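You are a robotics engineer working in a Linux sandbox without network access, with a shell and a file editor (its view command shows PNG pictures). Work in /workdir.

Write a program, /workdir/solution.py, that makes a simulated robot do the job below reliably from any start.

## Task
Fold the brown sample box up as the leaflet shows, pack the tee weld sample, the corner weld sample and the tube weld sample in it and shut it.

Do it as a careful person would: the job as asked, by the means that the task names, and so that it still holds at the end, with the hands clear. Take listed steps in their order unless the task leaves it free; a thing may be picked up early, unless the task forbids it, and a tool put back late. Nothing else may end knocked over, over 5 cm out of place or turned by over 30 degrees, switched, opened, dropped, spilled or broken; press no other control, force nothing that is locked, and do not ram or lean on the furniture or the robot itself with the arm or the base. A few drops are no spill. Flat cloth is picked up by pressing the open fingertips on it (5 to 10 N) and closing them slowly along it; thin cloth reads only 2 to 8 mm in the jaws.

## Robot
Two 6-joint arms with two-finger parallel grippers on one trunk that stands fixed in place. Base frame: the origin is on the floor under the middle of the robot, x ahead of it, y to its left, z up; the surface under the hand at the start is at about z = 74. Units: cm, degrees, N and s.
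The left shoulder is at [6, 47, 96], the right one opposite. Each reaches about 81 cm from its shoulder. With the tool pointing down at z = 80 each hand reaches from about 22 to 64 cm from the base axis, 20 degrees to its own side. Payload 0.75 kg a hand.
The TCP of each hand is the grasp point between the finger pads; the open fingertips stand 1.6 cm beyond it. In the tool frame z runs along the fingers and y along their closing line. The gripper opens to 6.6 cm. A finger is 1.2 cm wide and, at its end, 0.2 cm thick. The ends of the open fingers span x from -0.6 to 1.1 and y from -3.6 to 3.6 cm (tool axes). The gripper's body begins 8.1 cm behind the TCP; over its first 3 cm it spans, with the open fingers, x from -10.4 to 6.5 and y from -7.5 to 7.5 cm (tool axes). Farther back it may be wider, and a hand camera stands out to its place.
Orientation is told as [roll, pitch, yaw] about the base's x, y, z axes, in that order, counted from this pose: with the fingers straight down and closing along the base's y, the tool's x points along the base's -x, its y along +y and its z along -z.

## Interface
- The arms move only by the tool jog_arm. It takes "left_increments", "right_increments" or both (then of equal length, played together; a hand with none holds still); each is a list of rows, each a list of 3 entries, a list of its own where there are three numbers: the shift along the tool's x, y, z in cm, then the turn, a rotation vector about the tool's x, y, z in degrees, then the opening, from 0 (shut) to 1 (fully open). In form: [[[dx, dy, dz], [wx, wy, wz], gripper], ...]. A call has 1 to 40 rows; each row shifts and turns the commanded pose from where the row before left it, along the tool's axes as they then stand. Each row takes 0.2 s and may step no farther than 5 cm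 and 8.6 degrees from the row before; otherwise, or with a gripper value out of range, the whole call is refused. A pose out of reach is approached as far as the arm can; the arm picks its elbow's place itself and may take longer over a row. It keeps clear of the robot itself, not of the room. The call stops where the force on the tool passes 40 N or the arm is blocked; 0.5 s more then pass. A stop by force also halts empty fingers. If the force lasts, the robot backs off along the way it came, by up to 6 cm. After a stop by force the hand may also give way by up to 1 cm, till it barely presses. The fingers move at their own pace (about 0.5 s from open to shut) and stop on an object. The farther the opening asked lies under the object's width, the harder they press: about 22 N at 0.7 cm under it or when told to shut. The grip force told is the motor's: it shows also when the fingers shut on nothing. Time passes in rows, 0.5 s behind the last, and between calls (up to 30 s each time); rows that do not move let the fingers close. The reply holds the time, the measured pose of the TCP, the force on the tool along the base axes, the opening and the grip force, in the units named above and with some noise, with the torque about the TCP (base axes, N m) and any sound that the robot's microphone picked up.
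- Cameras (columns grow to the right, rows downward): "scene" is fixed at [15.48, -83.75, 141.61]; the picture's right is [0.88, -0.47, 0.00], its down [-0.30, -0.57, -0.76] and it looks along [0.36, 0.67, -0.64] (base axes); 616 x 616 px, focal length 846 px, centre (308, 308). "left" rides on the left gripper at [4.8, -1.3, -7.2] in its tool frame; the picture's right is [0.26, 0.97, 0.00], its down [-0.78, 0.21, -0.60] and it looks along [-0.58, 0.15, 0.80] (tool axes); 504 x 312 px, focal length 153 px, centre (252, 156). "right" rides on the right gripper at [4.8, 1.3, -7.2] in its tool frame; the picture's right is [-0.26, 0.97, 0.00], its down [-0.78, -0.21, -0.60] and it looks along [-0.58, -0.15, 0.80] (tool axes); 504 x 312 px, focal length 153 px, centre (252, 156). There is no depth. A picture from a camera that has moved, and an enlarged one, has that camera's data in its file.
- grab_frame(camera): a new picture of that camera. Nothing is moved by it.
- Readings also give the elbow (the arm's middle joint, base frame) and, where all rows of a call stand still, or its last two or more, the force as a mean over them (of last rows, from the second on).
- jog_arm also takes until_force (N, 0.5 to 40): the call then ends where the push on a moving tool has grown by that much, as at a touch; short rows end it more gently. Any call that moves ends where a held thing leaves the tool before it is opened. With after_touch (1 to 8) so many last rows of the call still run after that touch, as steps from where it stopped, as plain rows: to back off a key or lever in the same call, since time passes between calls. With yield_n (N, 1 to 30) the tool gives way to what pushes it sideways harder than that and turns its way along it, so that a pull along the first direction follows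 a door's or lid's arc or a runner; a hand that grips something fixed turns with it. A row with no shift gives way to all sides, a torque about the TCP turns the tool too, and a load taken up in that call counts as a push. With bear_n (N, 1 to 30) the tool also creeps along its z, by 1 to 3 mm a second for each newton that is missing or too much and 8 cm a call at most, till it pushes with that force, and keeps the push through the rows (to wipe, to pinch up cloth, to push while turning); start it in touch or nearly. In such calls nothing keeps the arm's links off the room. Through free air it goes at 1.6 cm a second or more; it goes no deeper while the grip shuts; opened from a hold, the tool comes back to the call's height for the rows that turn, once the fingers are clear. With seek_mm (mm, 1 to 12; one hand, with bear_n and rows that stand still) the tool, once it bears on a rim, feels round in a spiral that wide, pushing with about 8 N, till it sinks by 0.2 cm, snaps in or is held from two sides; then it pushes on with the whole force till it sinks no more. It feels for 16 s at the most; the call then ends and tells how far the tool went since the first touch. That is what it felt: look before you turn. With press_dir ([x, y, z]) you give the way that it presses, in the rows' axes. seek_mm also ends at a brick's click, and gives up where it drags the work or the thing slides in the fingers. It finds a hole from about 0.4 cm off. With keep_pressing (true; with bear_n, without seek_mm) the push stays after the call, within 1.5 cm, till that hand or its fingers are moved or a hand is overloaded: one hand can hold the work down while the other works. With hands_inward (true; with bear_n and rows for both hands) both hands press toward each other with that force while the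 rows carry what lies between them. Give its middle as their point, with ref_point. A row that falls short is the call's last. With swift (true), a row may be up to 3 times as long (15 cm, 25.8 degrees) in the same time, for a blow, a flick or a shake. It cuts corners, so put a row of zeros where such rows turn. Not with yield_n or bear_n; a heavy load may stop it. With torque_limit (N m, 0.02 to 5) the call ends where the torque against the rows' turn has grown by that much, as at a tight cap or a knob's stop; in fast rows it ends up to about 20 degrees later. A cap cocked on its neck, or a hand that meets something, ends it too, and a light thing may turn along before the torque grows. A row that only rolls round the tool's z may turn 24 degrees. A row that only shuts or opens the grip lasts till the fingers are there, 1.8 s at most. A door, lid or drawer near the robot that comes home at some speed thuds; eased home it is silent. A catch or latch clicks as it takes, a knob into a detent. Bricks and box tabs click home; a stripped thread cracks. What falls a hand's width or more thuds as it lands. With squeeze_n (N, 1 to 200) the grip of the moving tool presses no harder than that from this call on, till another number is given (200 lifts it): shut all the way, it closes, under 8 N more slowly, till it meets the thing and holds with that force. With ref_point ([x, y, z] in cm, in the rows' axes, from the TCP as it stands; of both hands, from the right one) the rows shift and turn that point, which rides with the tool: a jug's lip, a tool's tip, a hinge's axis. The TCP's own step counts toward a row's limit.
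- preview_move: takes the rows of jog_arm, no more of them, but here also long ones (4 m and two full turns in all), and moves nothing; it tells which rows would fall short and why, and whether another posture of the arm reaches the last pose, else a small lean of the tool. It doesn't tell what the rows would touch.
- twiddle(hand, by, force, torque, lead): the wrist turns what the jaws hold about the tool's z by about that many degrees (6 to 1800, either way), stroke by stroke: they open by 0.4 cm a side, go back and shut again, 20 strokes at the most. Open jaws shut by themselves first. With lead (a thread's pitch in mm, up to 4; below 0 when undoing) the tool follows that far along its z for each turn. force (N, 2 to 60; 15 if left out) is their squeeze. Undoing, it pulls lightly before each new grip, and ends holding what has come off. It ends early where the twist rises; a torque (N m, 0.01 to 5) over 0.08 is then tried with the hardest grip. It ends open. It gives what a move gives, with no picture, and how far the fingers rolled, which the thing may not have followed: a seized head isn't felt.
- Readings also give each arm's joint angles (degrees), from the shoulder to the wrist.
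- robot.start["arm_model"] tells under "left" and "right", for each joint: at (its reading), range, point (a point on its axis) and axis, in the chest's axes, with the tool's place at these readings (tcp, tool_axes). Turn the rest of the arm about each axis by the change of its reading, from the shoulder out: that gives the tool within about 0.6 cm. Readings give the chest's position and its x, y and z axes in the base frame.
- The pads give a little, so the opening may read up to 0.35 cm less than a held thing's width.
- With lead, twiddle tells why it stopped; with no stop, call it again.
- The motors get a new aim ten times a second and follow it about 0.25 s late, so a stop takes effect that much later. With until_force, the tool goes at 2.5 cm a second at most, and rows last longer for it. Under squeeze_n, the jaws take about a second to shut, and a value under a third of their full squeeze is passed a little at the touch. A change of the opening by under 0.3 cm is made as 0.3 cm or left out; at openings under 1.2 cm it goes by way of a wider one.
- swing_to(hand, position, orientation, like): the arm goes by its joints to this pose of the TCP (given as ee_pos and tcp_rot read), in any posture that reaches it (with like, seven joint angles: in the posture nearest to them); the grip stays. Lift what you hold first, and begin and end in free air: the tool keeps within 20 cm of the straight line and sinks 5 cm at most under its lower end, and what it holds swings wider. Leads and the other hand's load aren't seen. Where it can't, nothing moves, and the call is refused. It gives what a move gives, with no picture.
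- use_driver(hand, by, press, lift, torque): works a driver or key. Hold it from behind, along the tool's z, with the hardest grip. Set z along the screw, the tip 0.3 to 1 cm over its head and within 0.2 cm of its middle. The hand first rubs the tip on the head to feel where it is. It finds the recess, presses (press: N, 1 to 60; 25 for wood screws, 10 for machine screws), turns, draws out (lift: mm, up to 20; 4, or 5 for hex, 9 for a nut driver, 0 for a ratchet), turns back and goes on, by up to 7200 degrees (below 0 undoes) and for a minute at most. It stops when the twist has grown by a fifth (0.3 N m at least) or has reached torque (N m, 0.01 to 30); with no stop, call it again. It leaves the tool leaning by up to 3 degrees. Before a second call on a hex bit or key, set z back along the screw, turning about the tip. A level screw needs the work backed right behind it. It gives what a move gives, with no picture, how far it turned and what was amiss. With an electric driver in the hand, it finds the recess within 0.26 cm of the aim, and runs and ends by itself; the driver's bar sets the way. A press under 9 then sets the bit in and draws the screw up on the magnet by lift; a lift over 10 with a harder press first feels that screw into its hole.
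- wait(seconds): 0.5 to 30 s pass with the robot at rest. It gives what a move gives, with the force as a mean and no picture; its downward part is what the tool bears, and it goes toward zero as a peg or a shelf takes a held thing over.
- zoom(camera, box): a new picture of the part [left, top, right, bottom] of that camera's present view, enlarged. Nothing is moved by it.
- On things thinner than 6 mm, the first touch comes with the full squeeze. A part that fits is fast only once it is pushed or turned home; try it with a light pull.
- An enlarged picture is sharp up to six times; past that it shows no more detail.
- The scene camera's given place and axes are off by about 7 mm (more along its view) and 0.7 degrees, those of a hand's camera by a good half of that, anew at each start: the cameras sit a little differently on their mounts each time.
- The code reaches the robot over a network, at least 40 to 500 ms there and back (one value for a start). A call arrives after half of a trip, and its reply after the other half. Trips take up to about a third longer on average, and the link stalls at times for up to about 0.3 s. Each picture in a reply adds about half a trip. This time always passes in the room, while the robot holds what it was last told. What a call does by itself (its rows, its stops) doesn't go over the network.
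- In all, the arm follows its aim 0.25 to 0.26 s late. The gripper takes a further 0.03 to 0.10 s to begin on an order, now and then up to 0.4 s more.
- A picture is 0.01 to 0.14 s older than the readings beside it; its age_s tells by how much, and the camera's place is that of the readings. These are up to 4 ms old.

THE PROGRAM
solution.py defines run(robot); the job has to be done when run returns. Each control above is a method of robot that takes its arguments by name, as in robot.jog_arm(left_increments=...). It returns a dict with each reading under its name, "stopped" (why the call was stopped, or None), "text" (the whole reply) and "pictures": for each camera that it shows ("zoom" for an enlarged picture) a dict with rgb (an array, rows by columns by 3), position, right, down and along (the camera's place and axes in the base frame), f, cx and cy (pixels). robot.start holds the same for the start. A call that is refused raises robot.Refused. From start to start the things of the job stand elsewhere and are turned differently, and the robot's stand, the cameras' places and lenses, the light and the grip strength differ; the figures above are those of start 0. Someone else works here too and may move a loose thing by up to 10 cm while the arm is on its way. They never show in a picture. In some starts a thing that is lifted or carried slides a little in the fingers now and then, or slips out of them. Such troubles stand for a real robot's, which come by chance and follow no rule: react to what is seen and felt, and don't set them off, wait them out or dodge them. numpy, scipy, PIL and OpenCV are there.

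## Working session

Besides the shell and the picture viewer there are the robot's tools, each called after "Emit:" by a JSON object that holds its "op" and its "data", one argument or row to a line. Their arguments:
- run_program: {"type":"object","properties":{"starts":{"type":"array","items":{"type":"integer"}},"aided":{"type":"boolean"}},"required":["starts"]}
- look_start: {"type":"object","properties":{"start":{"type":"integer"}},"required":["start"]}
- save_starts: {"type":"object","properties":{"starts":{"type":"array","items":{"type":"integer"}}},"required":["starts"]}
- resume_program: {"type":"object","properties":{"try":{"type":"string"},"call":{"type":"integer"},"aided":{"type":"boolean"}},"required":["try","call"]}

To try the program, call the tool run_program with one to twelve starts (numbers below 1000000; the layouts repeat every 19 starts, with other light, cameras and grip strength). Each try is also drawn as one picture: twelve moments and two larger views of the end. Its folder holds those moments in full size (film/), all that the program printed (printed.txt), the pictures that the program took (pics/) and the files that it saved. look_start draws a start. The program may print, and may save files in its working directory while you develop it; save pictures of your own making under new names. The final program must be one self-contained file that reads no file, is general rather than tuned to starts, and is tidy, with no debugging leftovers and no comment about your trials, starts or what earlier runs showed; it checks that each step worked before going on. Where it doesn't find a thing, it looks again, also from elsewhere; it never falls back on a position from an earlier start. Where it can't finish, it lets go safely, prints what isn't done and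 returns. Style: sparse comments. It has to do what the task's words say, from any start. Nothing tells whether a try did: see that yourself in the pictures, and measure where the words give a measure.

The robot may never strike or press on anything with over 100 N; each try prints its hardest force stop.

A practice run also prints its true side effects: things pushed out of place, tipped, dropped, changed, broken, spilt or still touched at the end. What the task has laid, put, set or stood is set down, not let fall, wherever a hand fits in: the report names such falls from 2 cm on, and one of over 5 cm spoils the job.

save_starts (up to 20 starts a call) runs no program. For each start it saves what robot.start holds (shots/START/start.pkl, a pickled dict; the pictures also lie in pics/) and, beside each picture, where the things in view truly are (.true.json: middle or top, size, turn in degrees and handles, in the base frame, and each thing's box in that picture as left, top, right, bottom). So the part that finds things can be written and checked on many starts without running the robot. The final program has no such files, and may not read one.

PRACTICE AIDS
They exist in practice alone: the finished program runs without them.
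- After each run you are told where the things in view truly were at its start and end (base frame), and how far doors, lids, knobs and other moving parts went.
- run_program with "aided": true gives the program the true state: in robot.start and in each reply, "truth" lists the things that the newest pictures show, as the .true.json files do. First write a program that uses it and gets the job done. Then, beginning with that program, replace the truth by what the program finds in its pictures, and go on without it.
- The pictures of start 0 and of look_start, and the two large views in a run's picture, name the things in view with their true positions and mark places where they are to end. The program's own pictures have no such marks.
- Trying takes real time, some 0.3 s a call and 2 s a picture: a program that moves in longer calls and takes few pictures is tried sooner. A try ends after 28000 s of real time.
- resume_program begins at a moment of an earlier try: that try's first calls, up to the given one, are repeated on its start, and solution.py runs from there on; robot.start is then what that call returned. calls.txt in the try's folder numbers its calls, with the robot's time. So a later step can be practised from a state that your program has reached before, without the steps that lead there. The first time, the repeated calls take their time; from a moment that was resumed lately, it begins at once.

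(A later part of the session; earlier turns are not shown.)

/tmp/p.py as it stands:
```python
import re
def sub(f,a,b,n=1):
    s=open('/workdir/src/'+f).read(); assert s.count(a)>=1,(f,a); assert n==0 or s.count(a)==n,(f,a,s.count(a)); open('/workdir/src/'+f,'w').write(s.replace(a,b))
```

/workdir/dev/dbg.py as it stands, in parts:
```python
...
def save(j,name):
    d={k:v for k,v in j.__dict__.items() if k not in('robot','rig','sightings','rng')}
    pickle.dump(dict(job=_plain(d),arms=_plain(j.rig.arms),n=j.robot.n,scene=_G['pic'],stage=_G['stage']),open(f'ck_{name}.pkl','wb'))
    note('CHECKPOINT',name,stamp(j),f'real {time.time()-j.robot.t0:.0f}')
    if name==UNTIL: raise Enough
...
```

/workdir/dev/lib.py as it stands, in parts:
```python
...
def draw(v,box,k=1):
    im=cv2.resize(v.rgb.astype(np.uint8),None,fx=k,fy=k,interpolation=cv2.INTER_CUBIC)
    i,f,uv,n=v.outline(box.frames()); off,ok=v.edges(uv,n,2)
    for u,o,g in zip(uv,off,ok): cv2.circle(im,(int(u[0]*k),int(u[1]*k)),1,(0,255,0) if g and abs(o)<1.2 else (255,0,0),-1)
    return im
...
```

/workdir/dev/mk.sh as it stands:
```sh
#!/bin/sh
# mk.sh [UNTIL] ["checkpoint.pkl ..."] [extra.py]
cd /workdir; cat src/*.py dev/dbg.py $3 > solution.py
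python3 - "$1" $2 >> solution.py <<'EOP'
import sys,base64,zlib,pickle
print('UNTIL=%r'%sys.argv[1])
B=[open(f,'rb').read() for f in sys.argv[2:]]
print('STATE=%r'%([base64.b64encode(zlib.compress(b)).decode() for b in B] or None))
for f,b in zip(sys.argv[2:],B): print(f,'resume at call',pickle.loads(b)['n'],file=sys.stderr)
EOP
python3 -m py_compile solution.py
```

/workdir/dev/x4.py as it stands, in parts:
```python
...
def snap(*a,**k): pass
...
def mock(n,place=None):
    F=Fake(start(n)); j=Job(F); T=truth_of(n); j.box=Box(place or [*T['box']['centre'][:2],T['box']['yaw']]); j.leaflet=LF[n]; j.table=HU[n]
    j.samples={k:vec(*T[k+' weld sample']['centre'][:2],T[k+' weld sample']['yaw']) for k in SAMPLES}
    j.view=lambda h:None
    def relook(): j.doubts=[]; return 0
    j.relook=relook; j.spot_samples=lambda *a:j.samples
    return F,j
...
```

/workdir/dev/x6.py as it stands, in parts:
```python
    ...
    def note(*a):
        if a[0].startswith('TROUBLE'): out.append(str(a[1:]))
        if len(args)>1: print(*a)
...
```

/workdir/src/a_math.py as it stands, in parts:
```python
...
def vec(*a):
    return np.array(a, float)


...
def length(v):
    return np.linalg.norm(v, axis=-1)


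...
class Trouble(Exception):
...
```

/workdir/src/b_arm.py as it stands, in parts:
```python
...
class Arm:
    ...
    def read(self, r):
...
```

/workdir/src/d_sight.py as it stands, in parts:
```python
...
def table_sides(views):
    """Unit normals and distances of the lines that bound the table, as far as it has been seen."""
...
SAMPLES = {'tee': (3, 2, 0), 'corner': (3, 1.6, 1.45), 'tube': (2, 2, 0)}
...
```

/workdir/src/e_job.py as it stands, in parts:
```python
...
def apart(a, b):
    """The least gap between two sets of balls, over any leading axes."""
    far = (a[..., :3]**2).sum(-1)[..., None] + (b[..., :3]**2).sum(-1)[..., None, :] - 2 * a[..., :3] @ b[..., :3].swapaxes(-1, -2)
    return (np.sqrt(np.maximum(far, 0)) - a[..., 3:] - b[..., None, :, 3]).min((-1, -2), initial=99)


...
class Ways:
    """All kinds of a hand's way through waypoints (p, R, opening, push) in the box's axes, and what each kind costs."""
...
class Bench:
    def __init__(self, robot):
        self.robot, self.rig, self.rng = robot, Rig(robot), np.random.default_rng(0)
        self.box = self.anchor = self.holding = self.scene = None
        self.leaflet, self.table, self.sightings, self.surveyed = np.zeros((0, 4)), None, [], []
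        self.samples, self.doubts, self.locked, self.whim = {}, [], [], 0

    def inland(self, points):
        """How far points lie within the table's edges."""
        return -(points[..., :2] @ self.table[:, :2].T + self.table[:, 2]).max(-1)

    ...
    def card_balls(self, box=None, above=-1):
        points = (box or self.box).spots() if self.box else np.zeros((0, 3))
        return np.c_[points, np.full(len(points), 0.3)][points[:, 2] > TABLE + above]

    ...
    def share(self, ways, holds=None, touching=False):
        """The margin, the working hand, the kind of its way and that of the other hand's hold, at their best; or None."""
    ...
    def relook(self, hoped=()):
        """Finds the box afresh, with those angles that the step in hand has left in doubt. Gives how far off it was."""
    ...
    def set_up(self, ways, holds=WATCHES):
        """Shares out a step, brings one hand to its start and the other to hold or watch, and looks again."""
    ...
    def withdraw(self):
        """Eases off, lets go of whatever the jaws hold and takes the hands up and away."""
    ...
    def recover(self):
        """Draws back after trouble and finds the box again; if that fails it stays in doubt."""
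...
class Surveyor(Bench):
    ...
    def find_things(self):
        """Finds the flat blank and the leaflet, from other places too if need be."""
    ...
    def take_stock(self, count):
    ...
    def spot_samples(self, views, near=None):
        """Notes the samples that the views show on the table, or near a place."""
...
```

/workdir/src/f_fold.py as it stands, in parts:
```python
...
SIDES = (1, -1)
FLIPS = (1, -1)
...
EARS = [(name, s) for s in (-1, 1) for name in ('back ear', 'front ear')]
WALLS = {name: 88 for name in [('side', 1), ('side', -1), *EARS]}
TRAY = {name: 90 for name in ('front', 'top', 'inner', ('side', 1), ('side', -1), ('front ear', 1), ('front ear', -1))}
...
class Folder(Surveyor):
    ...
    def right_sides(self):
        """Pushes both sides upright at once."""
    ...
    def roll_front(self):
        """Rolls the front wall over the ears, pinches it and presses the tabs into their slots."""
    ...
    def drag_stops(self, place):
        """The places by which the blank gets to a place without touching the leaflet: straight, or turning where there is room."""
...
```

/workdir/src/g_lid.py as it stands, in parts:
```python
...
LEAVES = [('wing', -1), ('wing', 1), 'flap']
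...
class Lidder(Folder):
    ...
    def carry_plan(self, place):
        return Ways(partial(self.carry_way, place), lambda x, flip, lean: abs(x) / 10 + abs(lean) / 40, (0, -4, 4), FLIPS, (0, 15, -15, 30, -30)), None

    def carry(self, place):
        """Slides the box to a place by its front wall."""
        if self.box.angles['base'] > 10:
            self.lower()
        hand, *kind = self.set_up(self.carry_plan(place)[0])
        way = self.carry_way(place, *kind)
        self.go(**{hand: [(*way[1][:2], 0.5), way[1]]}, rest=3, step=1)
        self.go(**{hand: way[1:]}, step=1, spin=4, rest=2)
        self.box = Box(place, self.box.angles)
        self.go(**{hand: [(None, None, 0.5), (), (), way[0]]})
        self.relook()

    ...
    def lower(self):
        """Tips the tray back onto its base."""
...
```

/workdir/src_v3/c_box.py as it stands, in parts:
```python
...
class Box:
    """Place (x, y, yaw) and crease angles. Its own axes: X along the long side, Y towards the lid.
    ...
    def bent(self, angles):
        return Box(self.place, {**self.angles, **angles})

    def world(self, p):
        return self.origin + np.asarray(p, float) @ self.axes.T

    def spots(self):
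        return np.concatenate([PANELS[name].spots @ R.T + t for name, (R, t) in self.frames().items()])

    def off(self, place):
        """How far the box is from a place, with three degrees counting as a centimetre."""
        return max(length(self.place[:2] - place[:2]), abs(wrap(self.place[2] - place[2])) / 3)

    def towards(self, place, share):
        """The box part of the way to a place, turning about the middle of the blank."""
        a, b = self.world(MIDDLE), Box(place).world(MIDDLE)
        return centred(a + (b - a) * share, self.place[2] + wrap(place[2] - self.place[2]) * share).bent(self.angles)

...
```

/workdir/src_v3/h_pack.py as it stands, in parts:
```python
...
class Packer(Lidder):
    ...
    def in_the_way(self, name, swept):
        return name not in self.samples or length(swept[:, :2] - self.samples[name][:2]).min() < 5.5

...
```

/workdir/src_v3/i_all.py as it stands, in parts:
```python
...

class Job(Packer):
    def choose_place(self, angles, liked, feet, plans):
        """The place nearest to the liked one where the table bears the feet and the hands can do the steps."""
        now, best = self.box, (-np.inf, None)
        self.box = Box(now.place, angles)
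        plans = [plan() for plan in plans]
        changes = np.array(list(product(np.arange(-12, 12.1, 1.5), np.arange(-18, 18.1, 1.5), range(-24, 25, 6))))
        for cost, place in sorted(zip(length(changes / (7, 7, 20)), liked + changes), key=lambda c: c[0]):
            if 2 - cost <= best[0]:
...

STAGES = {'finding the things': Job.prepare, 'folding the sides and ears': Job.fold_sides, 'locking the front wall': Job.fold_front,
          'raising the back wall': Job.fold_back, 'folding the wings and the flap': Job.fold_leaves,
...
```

```bash
cd /workdir && cat > /tmp/e.py <<'EOF'
exec(open('/workdir/dev/p.py').read())
s=open('/workdir/src/i_all.py').read()
a=s.index('class Job'); b=s.index('STAGES = ')
s=s[:a]+'''FEET = {stage: [(s * x, y, 0) for x, y in points for s in SIDES] for stage, points in {
    'ears': [(15, -2), (15, 2), (9, -5.5)], 'front': [(3, -16.5)], 'roll': [(9, -7.5)],
    'back': [(6, -3.5), (6, 20)], 'leaves': [(6, -3.5), (6, 20)], 'lid': [(6, -5.5)]}.items()}


class Job(Packer):
    def choose_place(self, stage, angles, liked, plans):
        """Notes the place nearest to the liked one where the table bears the box and the hands can do a stage's steps."""
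        now, best = self.box, (-np.inf, None)
        self.box = Box(now.place, angles)
        plans = [plan() for plan in plans]
        changes = np.array(list(product(np.arange(-12, 12.1, 1.5), np.arange(-18, 18.1, 1.5), range(-24, 25, 6))))
        for cost, place in sorted(zip(length(changes / (7, 7, 20)), liked + changes), key=lambda c: c[0]):
            if 2 - cost <= best[0]:
                break
            self.box = Box(place, angles)
            if self.inland(self.box.world(FEET[stage])).min() > 0 and apart(self.card_balls(), self.leaflet) > 1:
                margin = 2
                for i, plan in enumerate(plans):
                    margin = min(margin, (self.share(*plan) or [-np.inf])[0])
                    if margin - cost <= best[0]:
                        plans.insert(0, plans.pop(i))
                        break
                else:
                    best = (margin - cost, place)
        self.box = now
        note('place', stage, best)
        if best[1] is None:
            raise Trouble('there is no room to fold the box')
        self.places[stage] = best[1]

    def plan_places(self, side=1):
        """Where each stage is done: with the lid pointing ahead and to the left or, failing that, to the right."""
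        def liked(x, y, yaw):
            return vec(x, y * side, 90 + side * (yaw - 90))

        tray = {**WALLS, **TRAY}
        try:
            self.choose_place('ears', {**WALLS, **dict.fromkeys(EARS, -20)}, liked(37.5, -5, -42),
                              [partial(self.side_plan, s) for s in SIDES] + [partial(self.ear_plan, name) for name in EARS])
            self.choose_place('front', WALLS, self.places['ears'], [partial(self.front_plan, self.raise_way)])
            self.choose_place('roll', {**WALLS, 'front': 44}, self.places['front'], [partial(self.front_plan, self.roll_way)])
            self.choose_place('back', tray, liked(38, 0, -36), [self.tilt_plan])
            self.choose_place('leaves', {**tray, 'back': 42}, liked(34, -6, -36),
                              [partial(plan, name) for plan in (self.bend_plan, self.crease_plan) for name in LEAVES])
            self.choose_place('lid', {**tray, 'back': 40, 'flap': 60, **dict.fromkeys(LEAVES[:2], 95)}, liked(35, -1, -33), [self.shut_plan])
        except Trouble:
            if side < 0:
                raise
            self.plan_places(-1)

    def placed(self, stage, within):
        return self.box.off(self.places[stage]) < (within if self.inland(self.box.world(FEET[stage])).min() > -1 else 1.3)

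    def bring(self, stage, within):
        """Drags or carries the box to the place for a stage, unless it is near enough."""
        for _ in range(14):
            if self.placed(stage, within):
                return
            (self.carry if self.locked else self.drag)(self.places[stage])
            within = 1.3
        raise Trouble('the box does not come to its place')

    def insist(self, what, step, done, stage=None, tries=4):
        """Repeats a step until it has worked: after trouble from a fresh look, and at another place if this one is cramped."""
        cramped = None
        for attempt in range(tries):
            if not self.doubts and done():
                break
            self.whim = 0.4 * attempt
            try:
                if self.doubts:
                    self.relook()
                if stage and cramped:
                    self.choose_place(stage, self.box.angles, self.box.place, [lambda: cramped.plan])
                if stage and not done():
                    self.bring(stage, 0 if cramped else 3)
                cramped = None
                if not done():
                    note('STEP', what, attempt)
                    step()
            except Trouble as trouble:
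                note('TROUBLE', what, trouble)
                snap(self)
                cramped = trouble if isinstance(trouble, Cramped) else None
                self.recover()
        self.whim = 0
        if self.doubts or not done():
            raise Trouble('could not ' + what)

    def settle(self, stage):
        self.insist('bring the box within reach', partial(self.bring, stage, 1.3), partial(self.placed, stage, 1.3))

    def clear_the_way(self):
        stops = [self.box.place, *self.drag_stops(self.places['ears']), *self.places.values()]
        swept = np.concatenate([Box(a).towards(b, t).bent(TRAY if i >= len(stops) - 4 else {}).spots()[::2]
                                for i, (a, b) in enumerate(zip(stops, stops[1:])) for t in np.linspace(0, 1, 9)])
        for name in SAMPLES:
            self.insist('put the %s sample aside' % name, partial(self.park, name, swept), lambda: not self.in_the_way(name, swept), tries=6)

    def reached(self, name, angle):
        return lambda: self.box.angles[name] > angle

    def prepare(self):
        self.find_things()
        views = self.take_stock(4)
        self.table = table_sides(views)
        self.spot_samples(views)
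        self.plan_places()
        save(self, 'survey')
        self.clear_the_way()
        save(self, 'cleared')
        self.settle('ears')
        self.take_stock(4)

    def fold_sides(self):
        for s in SIDES:
            self.insist('fold a side up', partial(self.fold_side, s), self.reached(('side', s), 76), 'ears', tries=6)
        save(self, 'sides')
        for name in EARS:
            self.insist('fold an ear in', partial(self.fold_ear, name), self.reached(name, 62), 'ears')

    def fold_front(self):
        self.settle('front')
        self.insist('raise the front wall', self.raise_front, self.reached('front', 28), 'front')
        save(self, 'raised')
        self.insist('lock the front wall', self.lock_front, lambda: self.locked, 'roll', tries=5)

    def lock_front(self):
        if self.whim or min(self.box.angles['side', s] for s in SIDES) < 82:
            self.right_sides()
        self.roll_front()

    def fold_back(self):
        self.insist('raise the back wall', self.raise_back, lambda: self.box.angles['back'] + self.box.angles['base'] > 33, 'back')

    def fold_leaf(self, name):
        (self.bend if self.box.angles[name] < 24 else self.crease)(name)

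    def fold_leaves(self):
        for least in ((24, 24, 24), (90, 90, 50)):
            for name, angle in zip(LEAVES, least):
                self.insist('fold the wings and the flap', partial(self.fold_leaf, name), self.reached(name, angle), 'leaves', tries=5)
            save(self, 'leaves%d' % angle)

    def pack_all(self):
        self.insist('set the tray down', self.lower, lambda: self.box.angles['base'] < 10)
        self.settle('lid')
        save(self, 'carried')
        for name in SAMPLES:
            self.insist('pack the %s sample' % name, partial(self.pack, name), partial(self.packed, name), tries=7)

    def shut_lid(self):
        self.insist('shut the lid', self.shut, lambda: self.box.angles['back'] + self.box.angles['lid'] > 166, 'lid')
        self.withdraw()


'''+s[b:]
open('/workdir/src/i_all.py','w').write(s)
sub('e_job.py',"self.samples, self.doubts, self.locked, self.whim = {}, [], [], 0","self.samples, self.places, self.doubts, self.locked, self.whim = {}, {}, [], [], 0")
sub('g_lid.py','''        return Ways(partial(self.carry_way, place), lambda x, flip, lean: abs(x) / 10 + abs(lean) / 40, (0, -4, 4), FLIPS, (0, 15, -15, 30, -30)), None
''','''        return Ways(partial(self.carry_way, place), lambda x, flip, lean: abs(x) / 10 + abs(lean) / 40, (0, -4, 4, -7, 7), FLIPS, (0, 15, -15, 30, -30))
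''')
sub('g_lid.py','''        """Slides the box to a place by its front wall."""
        if self.box.angles['base'] > 10:
            self.lower()
        hand, *kind = self.set_up(self.carry_plan(place)[0])
''','''        """Slides the box by its front wall to a place, or as far towards it as one grip allows."""
        if self.box.angles['base'] > 10:
            self.lower()
        stops = [self.box.towards(place, share).place for share in (1, 0.5, 0.25)]
        place = next((stop for stop in stops if self.share(self.carry_plan(stop))), None)
        if place is None:
            raise Trouble('no hand can move the box')
        hand, *kind = self.set_up(self.carry_plan(place))
''')
EOF
python3 /tmp/e.py; sed -i 's/def relook(): j.doubts=\[\]; return 0/def relook(h=()): j.doubts=[]; j.box=j.box.bent(dict(h)); return 0/; s/j.leaflet=LF\[n\]; j.table=HU\[n\]/j.leaflet=LF[n%19]; j.table=HU[n%19]/' dev/x4.py; sed -i 's/i,f,uv,n=v.outline/i,f,uv,n,_=v.outline/' dev/lib.py; python3 dev/z1.py | tail -16 | head -8; timeout 500 python3 dev/x6.py "[19,20,8]"
```

```text
left [-57.  49.  17.  -0. 114. -57.] [ 34.88   1.96 101.73]
6
0 0 [ 9.  29.3 16.2 -2.9] [22.4 29.3 24.  -2.9] [ 9.  44.7 16.2 11.3]
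0 19 [ 9.  29.3 16.2 -2.9] [22.4 29.3 24.  -2.9] [ 9.  44.7 16.2 11.3]
0 25 [ 9.  29.3 16.2 -2.9] [22.4 29.3 24.  -2.9] [ 9.  44.7 16.2 11.3]
7 0 [ 5.5 29.3 16.2 -2.9] [22.4 29.3 24.  -2.9] [ 9.  44.7 16.2 11.3]
7 19 [ 5.5 29.3 16.2 -2.9] [22.4 29.3 24.  -2.9] [ 9.  44.7 16.2 11.3]
7 25 [ 6.9 29.3 16.2 -2.9] [22.4 29.3 24.  -2.9] [ 9.  44.7 16.2 11.3]
19 20s 101:[ 3  1 11  5  4] 272:[3 7 5 1 1] 341:[ 3 10 13  0  4] 385:[ 4 11 21  3  8] 502:[ 1 12  8  3  0] 590:[ 3 16 10  8  7] 629:[ 1 16 14  6 11]
20 24s 70:[14 15 12  6  6] 237:[ 2 11  5  1  1] 323:[2 7 1 0 2] 369:[ 2 11 10  3  8] 486:[ 2 11  6  3  1] 569:[ 3 16 15  8  7] 609:[ 1 16 14  6 11]
8 15s 31:[14 14 12  6  5] 201:[3 7 5 1 1] 283:[3 7 8 0 3] 327:[ 4 11 21  3  8] 444:[ 1 12  8  3  0] 523:[ 3  7 13  8  5] 563:[ 1 16 14  6 10]
```

```bash
cd /workdir && dev/mk.sh
```

```text
(no output)
```

Emit:
{"op": "run_program", "data": {
  "starts": [19,20,21,22,23,24,25,27,29,33],
  "aided": true
}}

```text
start 19: the program ran to its end; ended at 939 s after 553 calls; force stops 0; side effects: none; picture: runs/087_start19/film.png
truly, at the start (base frame, cm): brown sample box middle [51.7, -21.9, 74.1], turned 146.0 degrees; tee weld sample middle [28.5, -13.5, 75.0], turned 110.0 degrees; brown sample box inside top [51.6, -22.1, 74.3], turned 146.0 degrees; corner weld sample middle [38.0, 8.0, 75.0], turned 0.0 degrees; tube weld sample middle [26.1, -36.3, 75.0], turned -33.0 degrees; brown sample box lid flap middle [39.8, -39.7, 74.1], turned to 0.0 degrees (shut 90.0, open 0.0); brown sample box right lid wing middle [35.0, -28.7, 74.1], turned to 0.0 degrees (shut 90.0, open 0.0); brown sample box lid middle [43.5, -34.1, 74.1], turned to -0.0 degrees (shut 90.0, open 0.0); brown sample box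 right back ear middle [38.3, -22.0, 74.1], turned to 0.0 degrees (shut 90.0, open 0.0); brown sample box back wall middle [47.4, -28.2, 74.1], turned to -0.0 degrees (shut 90.0, open 0.0); brown sample box left lid wing middle [51.7, -40.0, 74.1], turned to 0.0 degrees (shut 90.0, open 0.0); brown sample box right front ear middle [46.8, -9.3, 74.1], turned to -0.0 degrees (shut 90.0, open 0.0); brown sample box right side middle [42.5, -15.7, 74.1], turned to 0.0 degrees (shut 90.0, open 0.0); brown sample box left back ear middle [56.7, -34.4, 74.1], turned to 0.0 degrees (shut 90.0, open 0.0); brown sample box wall top middle [57.2, -13.7, 74.1], turned to -0.0 degrees (shut 90.0, open 0.0); brown sample box inner wall middle [58.5, -11.8, 74.1], turned to 0.0 degrees (shut 90.0, open 0.0)
truly, at the end (base frame, cm): brown sample box middle [33.1, -1.7, 74.1], turned -35.0 degrees; brown sample box inside top [33.2, -1.5, 74.3], turned -35.0 degrees; brown sample box wall top middle [30.0, -6.1, 78.1], turned to 79.1 degrees (shut 90.0, open 0.0); brown sample box front wall middle [29.8, -6.3, 76.1], turned to 89.3 degrees (shut 90.0, open 0.0); brown sample box inner wall middle [30.3, -5.8, 76.3], turned to 99.6 degrees (shut 90.0, open 0.0); brown sample box right side middle [40.6, -6.8, 76.1], turned to 91.4 degrees (shut 90.0, open 0.0); brown sample box right lid wing middle [40.4, -6.1, 76.4], turned to 97.9 degrees (shut 90.0, open 0.0); brown sample box left side middle [25.5, 3.5, 76.1], turned to 89.8 degrees (shut 90.0, open 0.0); brown sample box lid middle [33.5, -1.1, 77.8], turned to 95.4 degrees (shut 90.0, open 0.0); brown sample box back wall middle [36.3, 3.1, 76.1], turned to 87.3 degrees (shut 90.0, open 0.0)
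truly, parts that move: brown sample box lid flap turns from 90 (shut) to 0 (open) degrees: 0 at the start, 0 to 110.2 on the way, 84.1 at the end; brown sample box right lid wing turns from 90 (shut) to 0 (open) degrees: 0 at the start, 0 to 170.5 on the way, 97.9 at the end; brown sample box lid turns from 90 (shut) to 0 (open) degrees: -0 at the start, -2.4 to 95.4 on the way, 95.4 at the end; brown sample box right back ear turns from 90 (shut) to 0 (open) degrees: 0 at the start, -72.2 to 172 on the way, 92.6 at the end; brown sample box back wall turns from 90 (shut) to 0 (open) degrees: -0 at the start, -0.4 to 90.8 on the way, 87.3 at the end; brown sample box left lid wing turns from 90 (shut) to 0 (open) degrees: 0 at the start, 0 to 172 on the way, 98.8 at the end; brown sample box right front ear turns from 90 (shut) to 0 (open) degrees: -0 at the start, -72.2 to 172 on the way, 89.5 at the end; brown sample box right side turns from 90 (shut) to 0 (open) degrees: 0 at the start, 0 to 159.1 on the way, 91.4 at the end

start 20: the program ran to its end; ended at 628 s after 405 calls; force stops 4, the hardest at 41 N; side effects: none; picture: runs/087_start20/film.png
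truly, at the start (base frame, cm): brown sample box middle [37.8, 7.5, 74.1], turned -41.0 degrees; tee weld sample middle [42.0, 33.8, 75.0], turned -104.0 degrees; brown sample box inside top [37.9, 7.7, 74.3], turned -41.0 degrees; corner weld sample middle [32.4, 24.4, 75.0], turned 0.0 degrees; tube weld sample middle [49.0, -17.0, 75.0], turned 41.0 degrees; sample box leaflet middle [61.2, 42.3, 87.3], turned -31.0 degrees; brown sample box left lid wing middle [40.0, 25.5, 74.1], turned to 0.0 degrees (shut 90.0, open 0.0); brown sample box inner wall middle [29.8, -1.6, 74.1], turned to 0.0 degrees (shut 90.0, open 0.0); brown sample box wall top middle [31.3, 0.1, 74.1], turned to -0.0 degrees (shut 90.0, open 0.0); brown sample box front wall middle [32.8, 1.8, 74.1], turned to -0.0 degrees (shut 90.0, open 0.0); brown sample box left back ear middle [34.4, 20.5, 74.1], turned to 0.0 degrees (shut 90.0, open 0.0); brown sample box right front ear middle [41.1, -5.6, 74.1], turned to -0.0 degrees (shut 90.0, open 0.0); brown sample box lid flap middle [51.8, 23.7, 74.1], turned to 0.0 degrees (shut 90.0, open 0.0); brown sample box lid middle [47.5, 18.6, 74.1], turned to -0.0 degrees (shut 90.0, open 0.0); brown sample box left front ear middle [24.3, 9.0, 74.1], turned to -0.0 degrees (shut 90.0, open 0.0); brown sample box right side middle [46.2, 0.2, 74.1], turned to 0.0 degrees (shut 90.0, open 0.0)
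truly, at the end (base frame, cm): brown sample box middle [43.6, 4.7, 74.2], turned -43.0 degrees; tee weld sample middle [35.8, 36.7, 75.0], turned -105.0 degrees; brown sample box inside top [43.7, 4.8, 74.3], turned -43.0 degrees; corner weld sample middle [26.7, 27.5, 75.0], turned 1.0 degrees; tube weld sample middle [49.0, -17.0, 75.0], turned 41.0 degrees; brown sample box left lid wing middle [46.4, 22.5, 74.2], turned to 0.3 degrees (shut 90.0, open 0.0); brown sample box left side middle [36.9, 10.9, 76.1], turned to 90.8 degrees (shut 90.0, open 0.0); brown sample box left back ear middle [42.0, 13.2, 76.1], turned to 94.5 degrees (shut 90.0, open 0.0); brown sample box left front ear middle [35.1, 5.4, 76.1], turned to 92.3 degrees (shut 90.0, open 0.0); brown sample box inner wall middle [38.7, -0.5, 79.6], turned to 0.6 degrees (shut 90.0, open 0.0); brown sample box wall top middle [38.2, -1.1, 77.5], turned to 59.2 degrees (shut 90.0, open 0.0); sample box leaflet middle [61.2, 42.3, 87.3], turned -31.0 degrees; brown sample box right front ear middle [45.0, -3.7, 76.1], turned to 92.5 degrees (shut 90.0, open 0.0); brown sample box back wall middle [48.8, 10.3, 74.2], turned to -0.0 degrees (shut 90.0, open 0.0); brown sample box lid middle [53.6, 15.5, 74.1], turned to 0.0 degrees (shut 90.0, open 0.0); brown sample box front wall middle [38.9, -0.3, 75.7], turned to 51.7 degrees (shut 90.0, open 0.0)
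truly, parts that move: brown sample box left lid wing turns from 90 (shut) to 0 (open) degrees: 0 at the start, 0 to 0.3 on the way, 0.3 at the end; brown sample box inner wall turns from 90 (shut) to 0 (open) degrees: 0 at the start, -3.6 to 10 on the way, 0.6 at the end; brown sample box wall top turns from 90 (shut) to 0 (open) degrees: -0 at the start, -0 to 104.6 on the way, 59.2 at the end; brown sample box front wall turns from 90 (shut) to 0 (open) degrees: -0 at the start, -0.1 to 91.7 on the way, 51.7 at the end; brown sample box left back ear turns from 90 (shut) to 0 (open) degrees: 0 at the start, -69 to 172 on the way, 94.5 at the end; brown sample box right front ear turns from 90 (shut) to 0 (open) degrees: -0 at the start, -45.5 to 172 on the way, 92.5 at the end; brown sample box lid flap turns from 90 (shut) to 0 (open) degrees: 0 at the start, 0 to 0.3 on the way, 0.3 at the end; brown sample box lid turns from 90 (shut) to 0 (open) degrees: -0 at the start, -0.2 to 0.5 on the way, 0 at the end

start 21: the program ran to its end; ended at 754 s after 499 calls; force stops 0; side effects: none; picture: runs/087_start21/film.png
truly, at the start (base frame, cm): brown sample box middle [44.4, -2.5, 74.1], turned -20.0 degrees; tee weld sample middle [24.0, 7.6, 75.0], turned 24.0 degrees; brown sample box inside top [44.5, -2.4, 74.3], turned -20.0 degrees; corner weld sample middle [35.1, 26.5, 75.0], turned 74.0 degrees; tube weld sample middle [64.9, -13.8, 75.0], turned -152.0 degrees; brown sample box left lid wing middle [40.0, 15.0, 74.1], turned to 0.0 degrees (shut 90.0, open 0.0); brown sample box left back ear middle [36.5, 8.3, 74.1], turned to 0.0 degrees (shut 90.0, open 0.0); brown sample box lid middle [49.4, 11.4, 74.1], turned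 to -0.0 degrees (shut 90.0, open 0.0); brown sample box lid flap middle [51.6, 17.6, 74.1], turned to 0.0 degrees (shut 90.0, open 0.0); brown sample box left front ear middle [31.4, -6.1, 74.1], turned to -0.0 degrees (shut 90.0, open 0.0); brown sample box inner wall middle [40.4, -14.0, 74.1], turned to 0.0 degrees (shut 90.0, open 0.0); brown sample box wall top middle [41.1, -11.9, 74.1], turned to -0.0 degrees (shut 90.0, open 0.0); brown sample box front wall middle [41.9, -9.7, 74.1], turned to -0.0 degrees (shut 90.0, open 0.0); brown sample box back wall middle [47.0, 4.7, 74.1], turned to -0.0 degrees (shut 90.0, open 0.0); brown sample box left side middle [34.0, 1.2, 74.1], turned to 0.0 degrees (shut 90.0, open 0.0); brown sample box right front ear middle [52.3, -13.5, 74.1], turned to -0.0 degrees (shut 90.0, open 0.0)
truly, at the end (base frame, cm): brown sample box middle [32.9, -2.1, 74.1], turned -33.0 degrees; brown sample box inside top [33.0, -1.9, 74.3], turned -33.0 degrees; brown sample box wall top middle [30.0, -6.6, 78.1], turned to 79.6 degrees (shut 90.0, open 0.0); brown sample box front wall middle [29.8, -6.8, 76.1], turned to 89.3 degrees (shut 90.0, open 0.0); brown sample box inner wall middle [30.2, -6.2, 76.3], turned to 99.2 degrees (shut 90.0, open 0.0); brown sample box lid flap middle [30.4, -5.8, 75.9], turned to 82.8 degrees (shut 90.0, open 0.0); brown sample box right side middle [40.5, -7.0, 76.1], turned to 90.9 degrees (shut 90.0, open 0.0); brown sample box right lid wing middle [40.3, -6.3, 76.3], turned to 97.4 degrees (shut 90.0, open 0.0); brown sample box left lid wing middle [26.0, 3.1, 76.3], turned to 96.0 degrees (shut 90.0, open 0.0); brown sample box left side middle [25.2, 2.9, 76.1], turned to 89.9 degrees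 (shut 90.0, open 0.0); brown sample box lid middle [33.3, -1.5, 77.7], turned to 96.6 degrees (shut 90.0, open 0.0); brown sample box back wall middle [36.0, 2.8, 76.1], turned to 87.1 degrees (shut 90.0, open 0.0); sample box leaflet middle [69.6, 31.3, 87.3], turned -41.0 degrees
truly, parts that move: brown sample box left lid wing turns from 90 (shut) to 0 (open) degrees: 0 at the start, 0 to 169.5 on the way, 96 at the end; brown sample box left back ear turns from 90 (shut) to 0 (open) degrees: 0 at the start, -41.3 to 172 on the way, 96.1 at the end; brown sample box lid turns from 90 (shut) to 0 (open) degrees: -0 at the start, -2.4 to 96.6 on the way, 96.6 at the end; brown sample box lid flap turns from 90 (shut) to 0 (open) degrees: 0 at the start, 0 to 99.3 on the way, 82.8 at the end; brown sample box left front ear turns from 90 (shut) to 0 (open) degrees: -0 at the start, -41.4 to 172 on the way, 89.5 at the end; brown sample box inner wall turns from 90 (shut) to 0 (open) degrees: 0 at the start, 0 to 110.1 on the way, 99.2 at the end; brown sample box wall top turns from 90 (shut) to 0 (open) degrees: -0 at the start, -0 to 98.2 on the way, 79.6 at the end; brown sample box front wall turns from 90 (shut) to 0 (open) degrees: -0 at the start, -0.2 to 91.7 on the way, 89.3 at the end

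start 22: the program ran to its end; ended at 818 s after 434 calls; force stops 0; side effects: none; picture: runs/087_start22/film.png
truly, at the start (base frame, cm): brown sample box middle [37.2, 5.8, 74.1], turned -56.0 degrees; tee weld sample middle [22.3, 22.8, 75.0], turned -1.0 degrees; brown sample box inside top [37.3, 5.9, 74.3], turned -56.0 degrees; corner weld sample middle [28.0, 33.6, 75.0], turned 73.0 degrees; tube weld sample middle [55.1, -1.7, 75.0], turned -70.0 degrees; brown sample box inner wall middle [27.1, -1.0, 74.1], turned to 0.0 degrees (shut 90.0, open 0.0); brown sample box wall top middle [29.0, 0.3, 74.1], turned to -0.0 degrees (shut 90.0, open 0.0); brown sample box front wall middle [30.9, 1.6, 74.1], turned to -0.0 degrees (shut 90.0, open 0.0); brown sample box right front ear middle [37.0, -7.7, 74.1], turned to -0.0 degrees (shut 90.0, open 0.0); brown sample box left front ear middle [24.5, 10.7, 74.1], turned to -0.0 degrees (shut 90.0, open 0.0); brown sample box right side middle [43.4, -3.4, 74.1], turned to 0.0 degrees (shut 90.0, open 0.0); brown sample box left side middle [30.9, 15.0, 74.1], turned to 0.0 degrees (shut 90.0, open 0.0); brown sample box back wall middle [43.5, 10.1, 74.1], turned to -0.0 degrees (shut 90.0, open 0.0); brown sample box left lid wing middle [43.9, 22.6, 74.1], turned to 0.0 degrees (shut 90.0, open 0.0); brown sample box left back ear middle [37.2, 19.2, 74.1], turned to 0.0 degrees (shut 90.0, open 0.0); brown sample box right back ear middle [49.6, 0.9, 74.1], turned to 0.0 degrees (shut 90.0, open 0.0)
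truly, at the end (base frame, cm): brown sample box middle [33.2, -2.9, 74.1], turned -37.0 degrees; brown sample box inside top [33.3, -2.7, 74.3], turned -37.0 degrees; brown sample box wall top middle [30.0, -7.1, 78.1], turned to 79.1 degrees (shut 90.0, open 0.0); brown sample box front wall middle [29.8, -7.4, 76.1], turned to 89.4 degrees (shut 90.0, open 0.0); brown sample box inner wall middle [30.2, -6.8, 76.3], turned to 99.7 degrees (shut 90.0, open 0.0); brown sample box lid flap middle [30.5, -6.5, 75.9], turned to 82.8 degrees (shut 90.0, open 0.0); brown sample box right side middle [40.5, -8.4, 76.1], turned to 91.8 degrees (shut 90.0, open 0.0); brown sample box right lid wing middle [40.3, -7.6, 76.3], turned to 97.6 degrees (shut 90.0, open 0.0); brown sample box left lid wing middle [26.8, 2.8, 76.3], turned to 95.7 degrees (shut 90.0, open 0.0); brown sample box left side middle [26.0, 2.7, 76.1], turned to 91.6 degrees (shut 90.0, open 0.0); brown sample box lid middle [33.7, -2.3, 77.7], turned to 96.5 degrees (shut 90.0, open 0.0); brown sample box back wall middle [36.7, 1.7, 76.1], turned to 87.1 degrees (shut 90.0, open 0.0); sample box leaflet middle [68.7, 26.6, 87.3], turned -48.0 degrees
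truly, parts that move: brown sample box inner wall turns from 90 (shut) to 0 (open) degrees: 0 at the start, 0 to 109.9 on the way, 99.7 at the end; brown sample box wall top turns from 90 (shut) to 0 (open) degrees: -0 at the start, -0 to 98.2 on the way, 79.1 at the end; brown sample box front wall turns from 90 (shut) to 0 (open) degrees: -0 at the start, -0.2 to 90.9 on the way, 89.4 at the end; brown sample box right front ear turns from 90 (shut) to 0 (open) degrees: -0 at the start, -56.8 to 172 on the way, 89.5 at the end; brown sample box left front ear turns from 90 (shut) to 0 (open) degrees: -0 at the start, -62.4 to 172 on the way, 89.5 at the end; brown sample box right side turns from 90 (shut) to 0 (open) degrees: 0 at the start, -0.1 to 153.6 on the way, 91.8 at the end; brown sample box left side turns from 90 (shut) to 0 (open) degrees: 0 at the start, 0 to 155.4 on the way, 91.6 at the end; brown sample box back wall turns from 90 (shut) to 0 (open) degrees: -0 at the start, -0.5 to 90.9 on the way, 87.1 at the end

start 23: the program ran to its end; ended at 1005 s after 575 calls; force stops 0; side effects: none; picture: runs/087_start23/film.png
truly, at the start (base frame, cm): brown sample box middle [45.5, 8.6, 74.1], turned 157.0 degrees; tee weld sample middle [31.3, 31.0, 75.0], turned 63.0 degrees; brown sample box inside top [45.4, 8.4, 74.3], turned 157.0 degrees; corner weld sample middle [28.4, 18.1, 75.0], turned 101.0 degrees; tube weld sample middle [48.2, -16.7, 75.0], turned -86.0 degrees; brown sample box right lid wing middle [30.3, -1.2, 74.1], turned to 0.0 degrees (shut 90.0, open 0.0); brown sample box lid flap middle [37.1, -11.1, 74.1], turned to 0.0 degrees (shut 90.0, open 0.0); brown sample box lid middle [39.7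, -4.9, 74.1], turned to -0.0 degrees (shut 90.0, open 0.0); brown sample box right back ear middle [32.3, 6.0, 74.1], turned to 0.0 degrees (shut 90.0, open 0.0); sample box leaflet middle [58.8, 41.5, 87.3], turned -24.0 degrees; brown sample box back wall middle [42.5, 1.6, 74.1], turned to -0.0 degrees (shut 90.0, open 0.0); brown sample box right front ear middle [38.3, 20.1, 74.1], turned to -0.0 degrees (shut 90.0, open 0.0); brown sample box inner wall middle [50.3, 19.8, 74.1], turned to 0.0 degrees (shut 90.0, open 0.0); brown sample box wall top middle [49.4, 17.7, 74.1], turned to -0.0 degrees (shut 90.0, open 0.0); brown sample box right side middle [35.3, 13.0, 74.1], turned to 0.0 degrees (shut 90.0, open 0.0); brown sample box left lid wing middle [48.9, -9.1, 74.1], turned to 0.0 degrees (shut 90.0, open 0.0)
truly, at the end (base frame, cm): brown sample box middle [33.5, -2.5, 74.1], turned -34.0 degrees; brown sample box inside top [33.6, -2.3, 74.3], turned -34.0 degrees; brown sample box right front ear middle [35.9, -10.6, 76.0], turned to 89.5 degrees (shut 90.0, open 0.0); brown sample box wall top middle [30.4, -6.9, 78.1], turned to 79.7 degrees (shut 90.0, open 0.0); brown sample box front wall middle [30.3, -7.1, 76.1], turned to 89.3 degrees (shut 90.0, open 0.0); brown sample box inner wall middle [30.7, -6.6, 76.3], turned to 99.1 degrees (shut 90.0, open 0.0); brown sample box lid flap middle [30.9, -6.2, 75.9], turned to 82.8 degrees (shut 90.0, open 0.0); brown sample box right side middle [41.0, -7.6, 76.1], turned to 91.8 degrees (shut 90.0, open 0.0); brown sample box right lid wing middle [40.8, -6.8, 76.3], turned to 98.7 degrees (shut 90.0, open 0.0); brown sample box left lid wing middle [26.8, 2.8, 76.3], turned to 98.6 degrees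 (shut 90.0, open 0.0); sample box leaflet middle [58.8, 41.5, 87.3], turned -24.0 degrees; brown sample box left side middle [26.0, 2.7, 76.1], turned to 91.5 degrees (shut 90.0, open 0.0); brown sample box lid middle [33.9, -1.9, 77.7], turned to 96.6 degrees (shut 90.0, open 0.0); brown sample box back wall middle [36.7, 2.3, 76.1], turned to 87.1 degrees (shut 90.0, open 0.0)
truly, parts that move: brown sample box right lid wing turns from 90 (shut) to 0 (open) degrees: 0 at the start, 0 to 172 on the way, 98.7 at the end; brown sample box lid flap turns from 90 (shut) to 0 (open) degrees: 0 at the start, 0 to 106.3 on the way, 82.8 at the end; brown sample box lid turns from 90 (shut) to 0 (open) degrees: -0 at the start, -2.9 to 96.6 on the way, 96.6 at the end; brown sample box right back ear turns from 90 (shut) to 0 (open) degrees: 0 at the start, -65.3 to 172 on the way, 93.7 at the end; brown sample box back wall turns from 90 (shut) to 0 (open) degrees: -0 at the start, -0.2 to 90.9 on the way, 87.1 at the end; brown sample box right front ear turns from 90 (shut) to 0 (open) degrees: -0 at the start, -65.4 to 172 on the way, 89.5 at the end; brown sample box inner wall turns from 90 (shut) to 0 (open) degrees: 0 at the start, -1.5 to 109.9 on the way, 99.1 at the end; brown sample box wall top turns from 90 (shut) to 0 (open) degrees: -0 at the start, -0 to 98.4 on the way, 79.7 at the end

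start 24: the program did not end by itself; ended at 32 s after 21 calls; force stops 0; side effects: none; picture: runs/087_start24/film.png
truly, at the start (base frame, cm): brown sample box middle [47.7, 6.0, 74.1], turned -35.0 degrees; tee weld sample middle [26.9, 12.7, 75.0], turned -14.0 degrees; brown sample box inside top [47.8, 6.1, 74.3], turned -35.0 degrees; corner weld sample middle [32.5, 22.8, 75.0], turned 52.0 degrees; tube weld sample middle [54.0, -20.4, 75.0], turned -80.0 degrees; brown sample box inner wall middle [40.8, -4.0, 74.1], turned to 0.0 degrees (shut 90.0, open 0.0); brown sample box wall top middle [42.1, -2.1, 74.1], turned to -0.0 degrees (shut 90.0, open 0.0); brown sample box front wall middle [43.4, -0.3, 74.1], turned to -0.0 degrees (shut 90.0, open 0.0); brown sample box left front ear middle [34.2, 6.0, 74.1], turned to -0.0 degrees (shut 90.0, open 0.0); brown sample box left back ear middle [42.9, 18.5, 74.1], turned to 0.0 degrees (shut 90.0, open 0.0); brown sample box left side middle [38.6, 12.4, 74.1], turned to 0.0 degrees (shut 90.0, open 0.0); brown sample box left lid wing middle [48.0, 24.1, 74.1], turned to 0.0 degrees (shut 90.0, open 0.0); brown sample box right front ear middle [52.4, -6.7, 74.1], turned to -0.0 degrees (shut 90.0, open 0.0); brown sample box back wall middle [52.1, 12.3, 74.1], turned to -0.0 degrees (shut 90.0, open 0.0); brown sample box lid middle [56.1, 18.1, 74.1], turned to -0.0 degrees (shut 90.0, open 0.0); brown sample box right side middle [56.8, -0.3, 74.1], turned to 0.0 degrees (shut 90.0, open 0.0)
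truly, at the end (base frame, cm): brown sample box middle [47.7, 6.0, 74.1], turned -35.0 degrees; tee weld sample middle [26.9, 12.7, 75.0], turned -14.0 degrees; brown sample box inside top [47.8, 6.1, 74.3], turned -35.0 degrees; corner weld sample middle [32.5, 22.8, 75.0], turned 52.0 degrees; tube weld sample middle [54.0, -20.4, 75.0], turned -80.0 degrees; brown sample box left back ear middle [42.9, 18.5, 74.1], turned to 0.0 degrees (shut 90.0, open 0.0); brown sample box left lid wing middle [48.0, 24.1, 74.1], turned to 0.0 degrees (shut 90.0, open 0.0); brown sample box left side middle [38.6, 12.4, 74.1], turned to 0.0 degrees (shut 90.0, open 0.0); brown sample box left front ear middle [34.2, 6.0, 74.1], turned to -0.0 degrees (shut 90.0, open 0.0); brown sample box inner wall middle [40.8, -4.0, 74.1], turned to 0.0 degrees (shut 90.0, open 0.0); brown sample box back wall middle [52.1, 12.3, 74.1], turned to -0.0 degrees (shut 90.0, open 0.0); brown sample box lid middle [56.1, 18.1, 74.1], turned to -0.0 degrees (shut 90.0, open 0.0); brown sample box wall top middle [42.1, -2.1, 74.1], turned to -0.0 degrees (shut 90.0, open 0.0); brown sample box lid flap middle [59.9, 23.6, 74.1], turned to 0.0 degrees (shut 90.0, open 0.0); brown sample box right front ear middle [52.4, -6.7, 74.1], turned to -0.0 degrees (shut 90.0, open 0.0); brown sample box front wall middle [43.4, -0.3, 74.1], turned to -0.0 degrees (shut 90.0, open 0.0)
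truly, parts that move: brown sample box inner wall turns from 90 (shut) to 0 (open) degrees: 0 at the start, 0 to 0 on the way, 0 at the end; brown sample box wall top turns from 90 (shut) to 0 (open) degrees: -0 at the start, -0 to -0 on the way, -0 at the end; brown sample box front wall turns from 90 (shut) to 0 (open) degrees: -0 at the start, -0 to -0 on the way, -0 at the end; brown sample box left front ear turns from 90 (shut) to 0 (open) degrees: -0 at the start, -0 to -0 on the way, -0 at the end; brown sample box left back ear turns from 90 (shut) to 0 (open) degrees: 0 at the start, 0 to 0 on the way, 0 at the end; brown sample box left side turns from 90 (shut) to 0 (open) degrees: 0 at the start, 0 to 0 on the way, 0 at the end; brown sample box left lid wing turns from 90 (shut) to 0 (open) degrees: 0 at the start, 0 to 0 on the way, 0 at the end; brown sample box right front ear turns from 90 (shut) to 0 (open) degrees: -0 at the start, -0 to -0 on the way, -0 at the end

start 25: the program ran to its end; ended at 1030 s after 518 calls; force stops 0; side effects: none; picture: runs/087_start25/film.png
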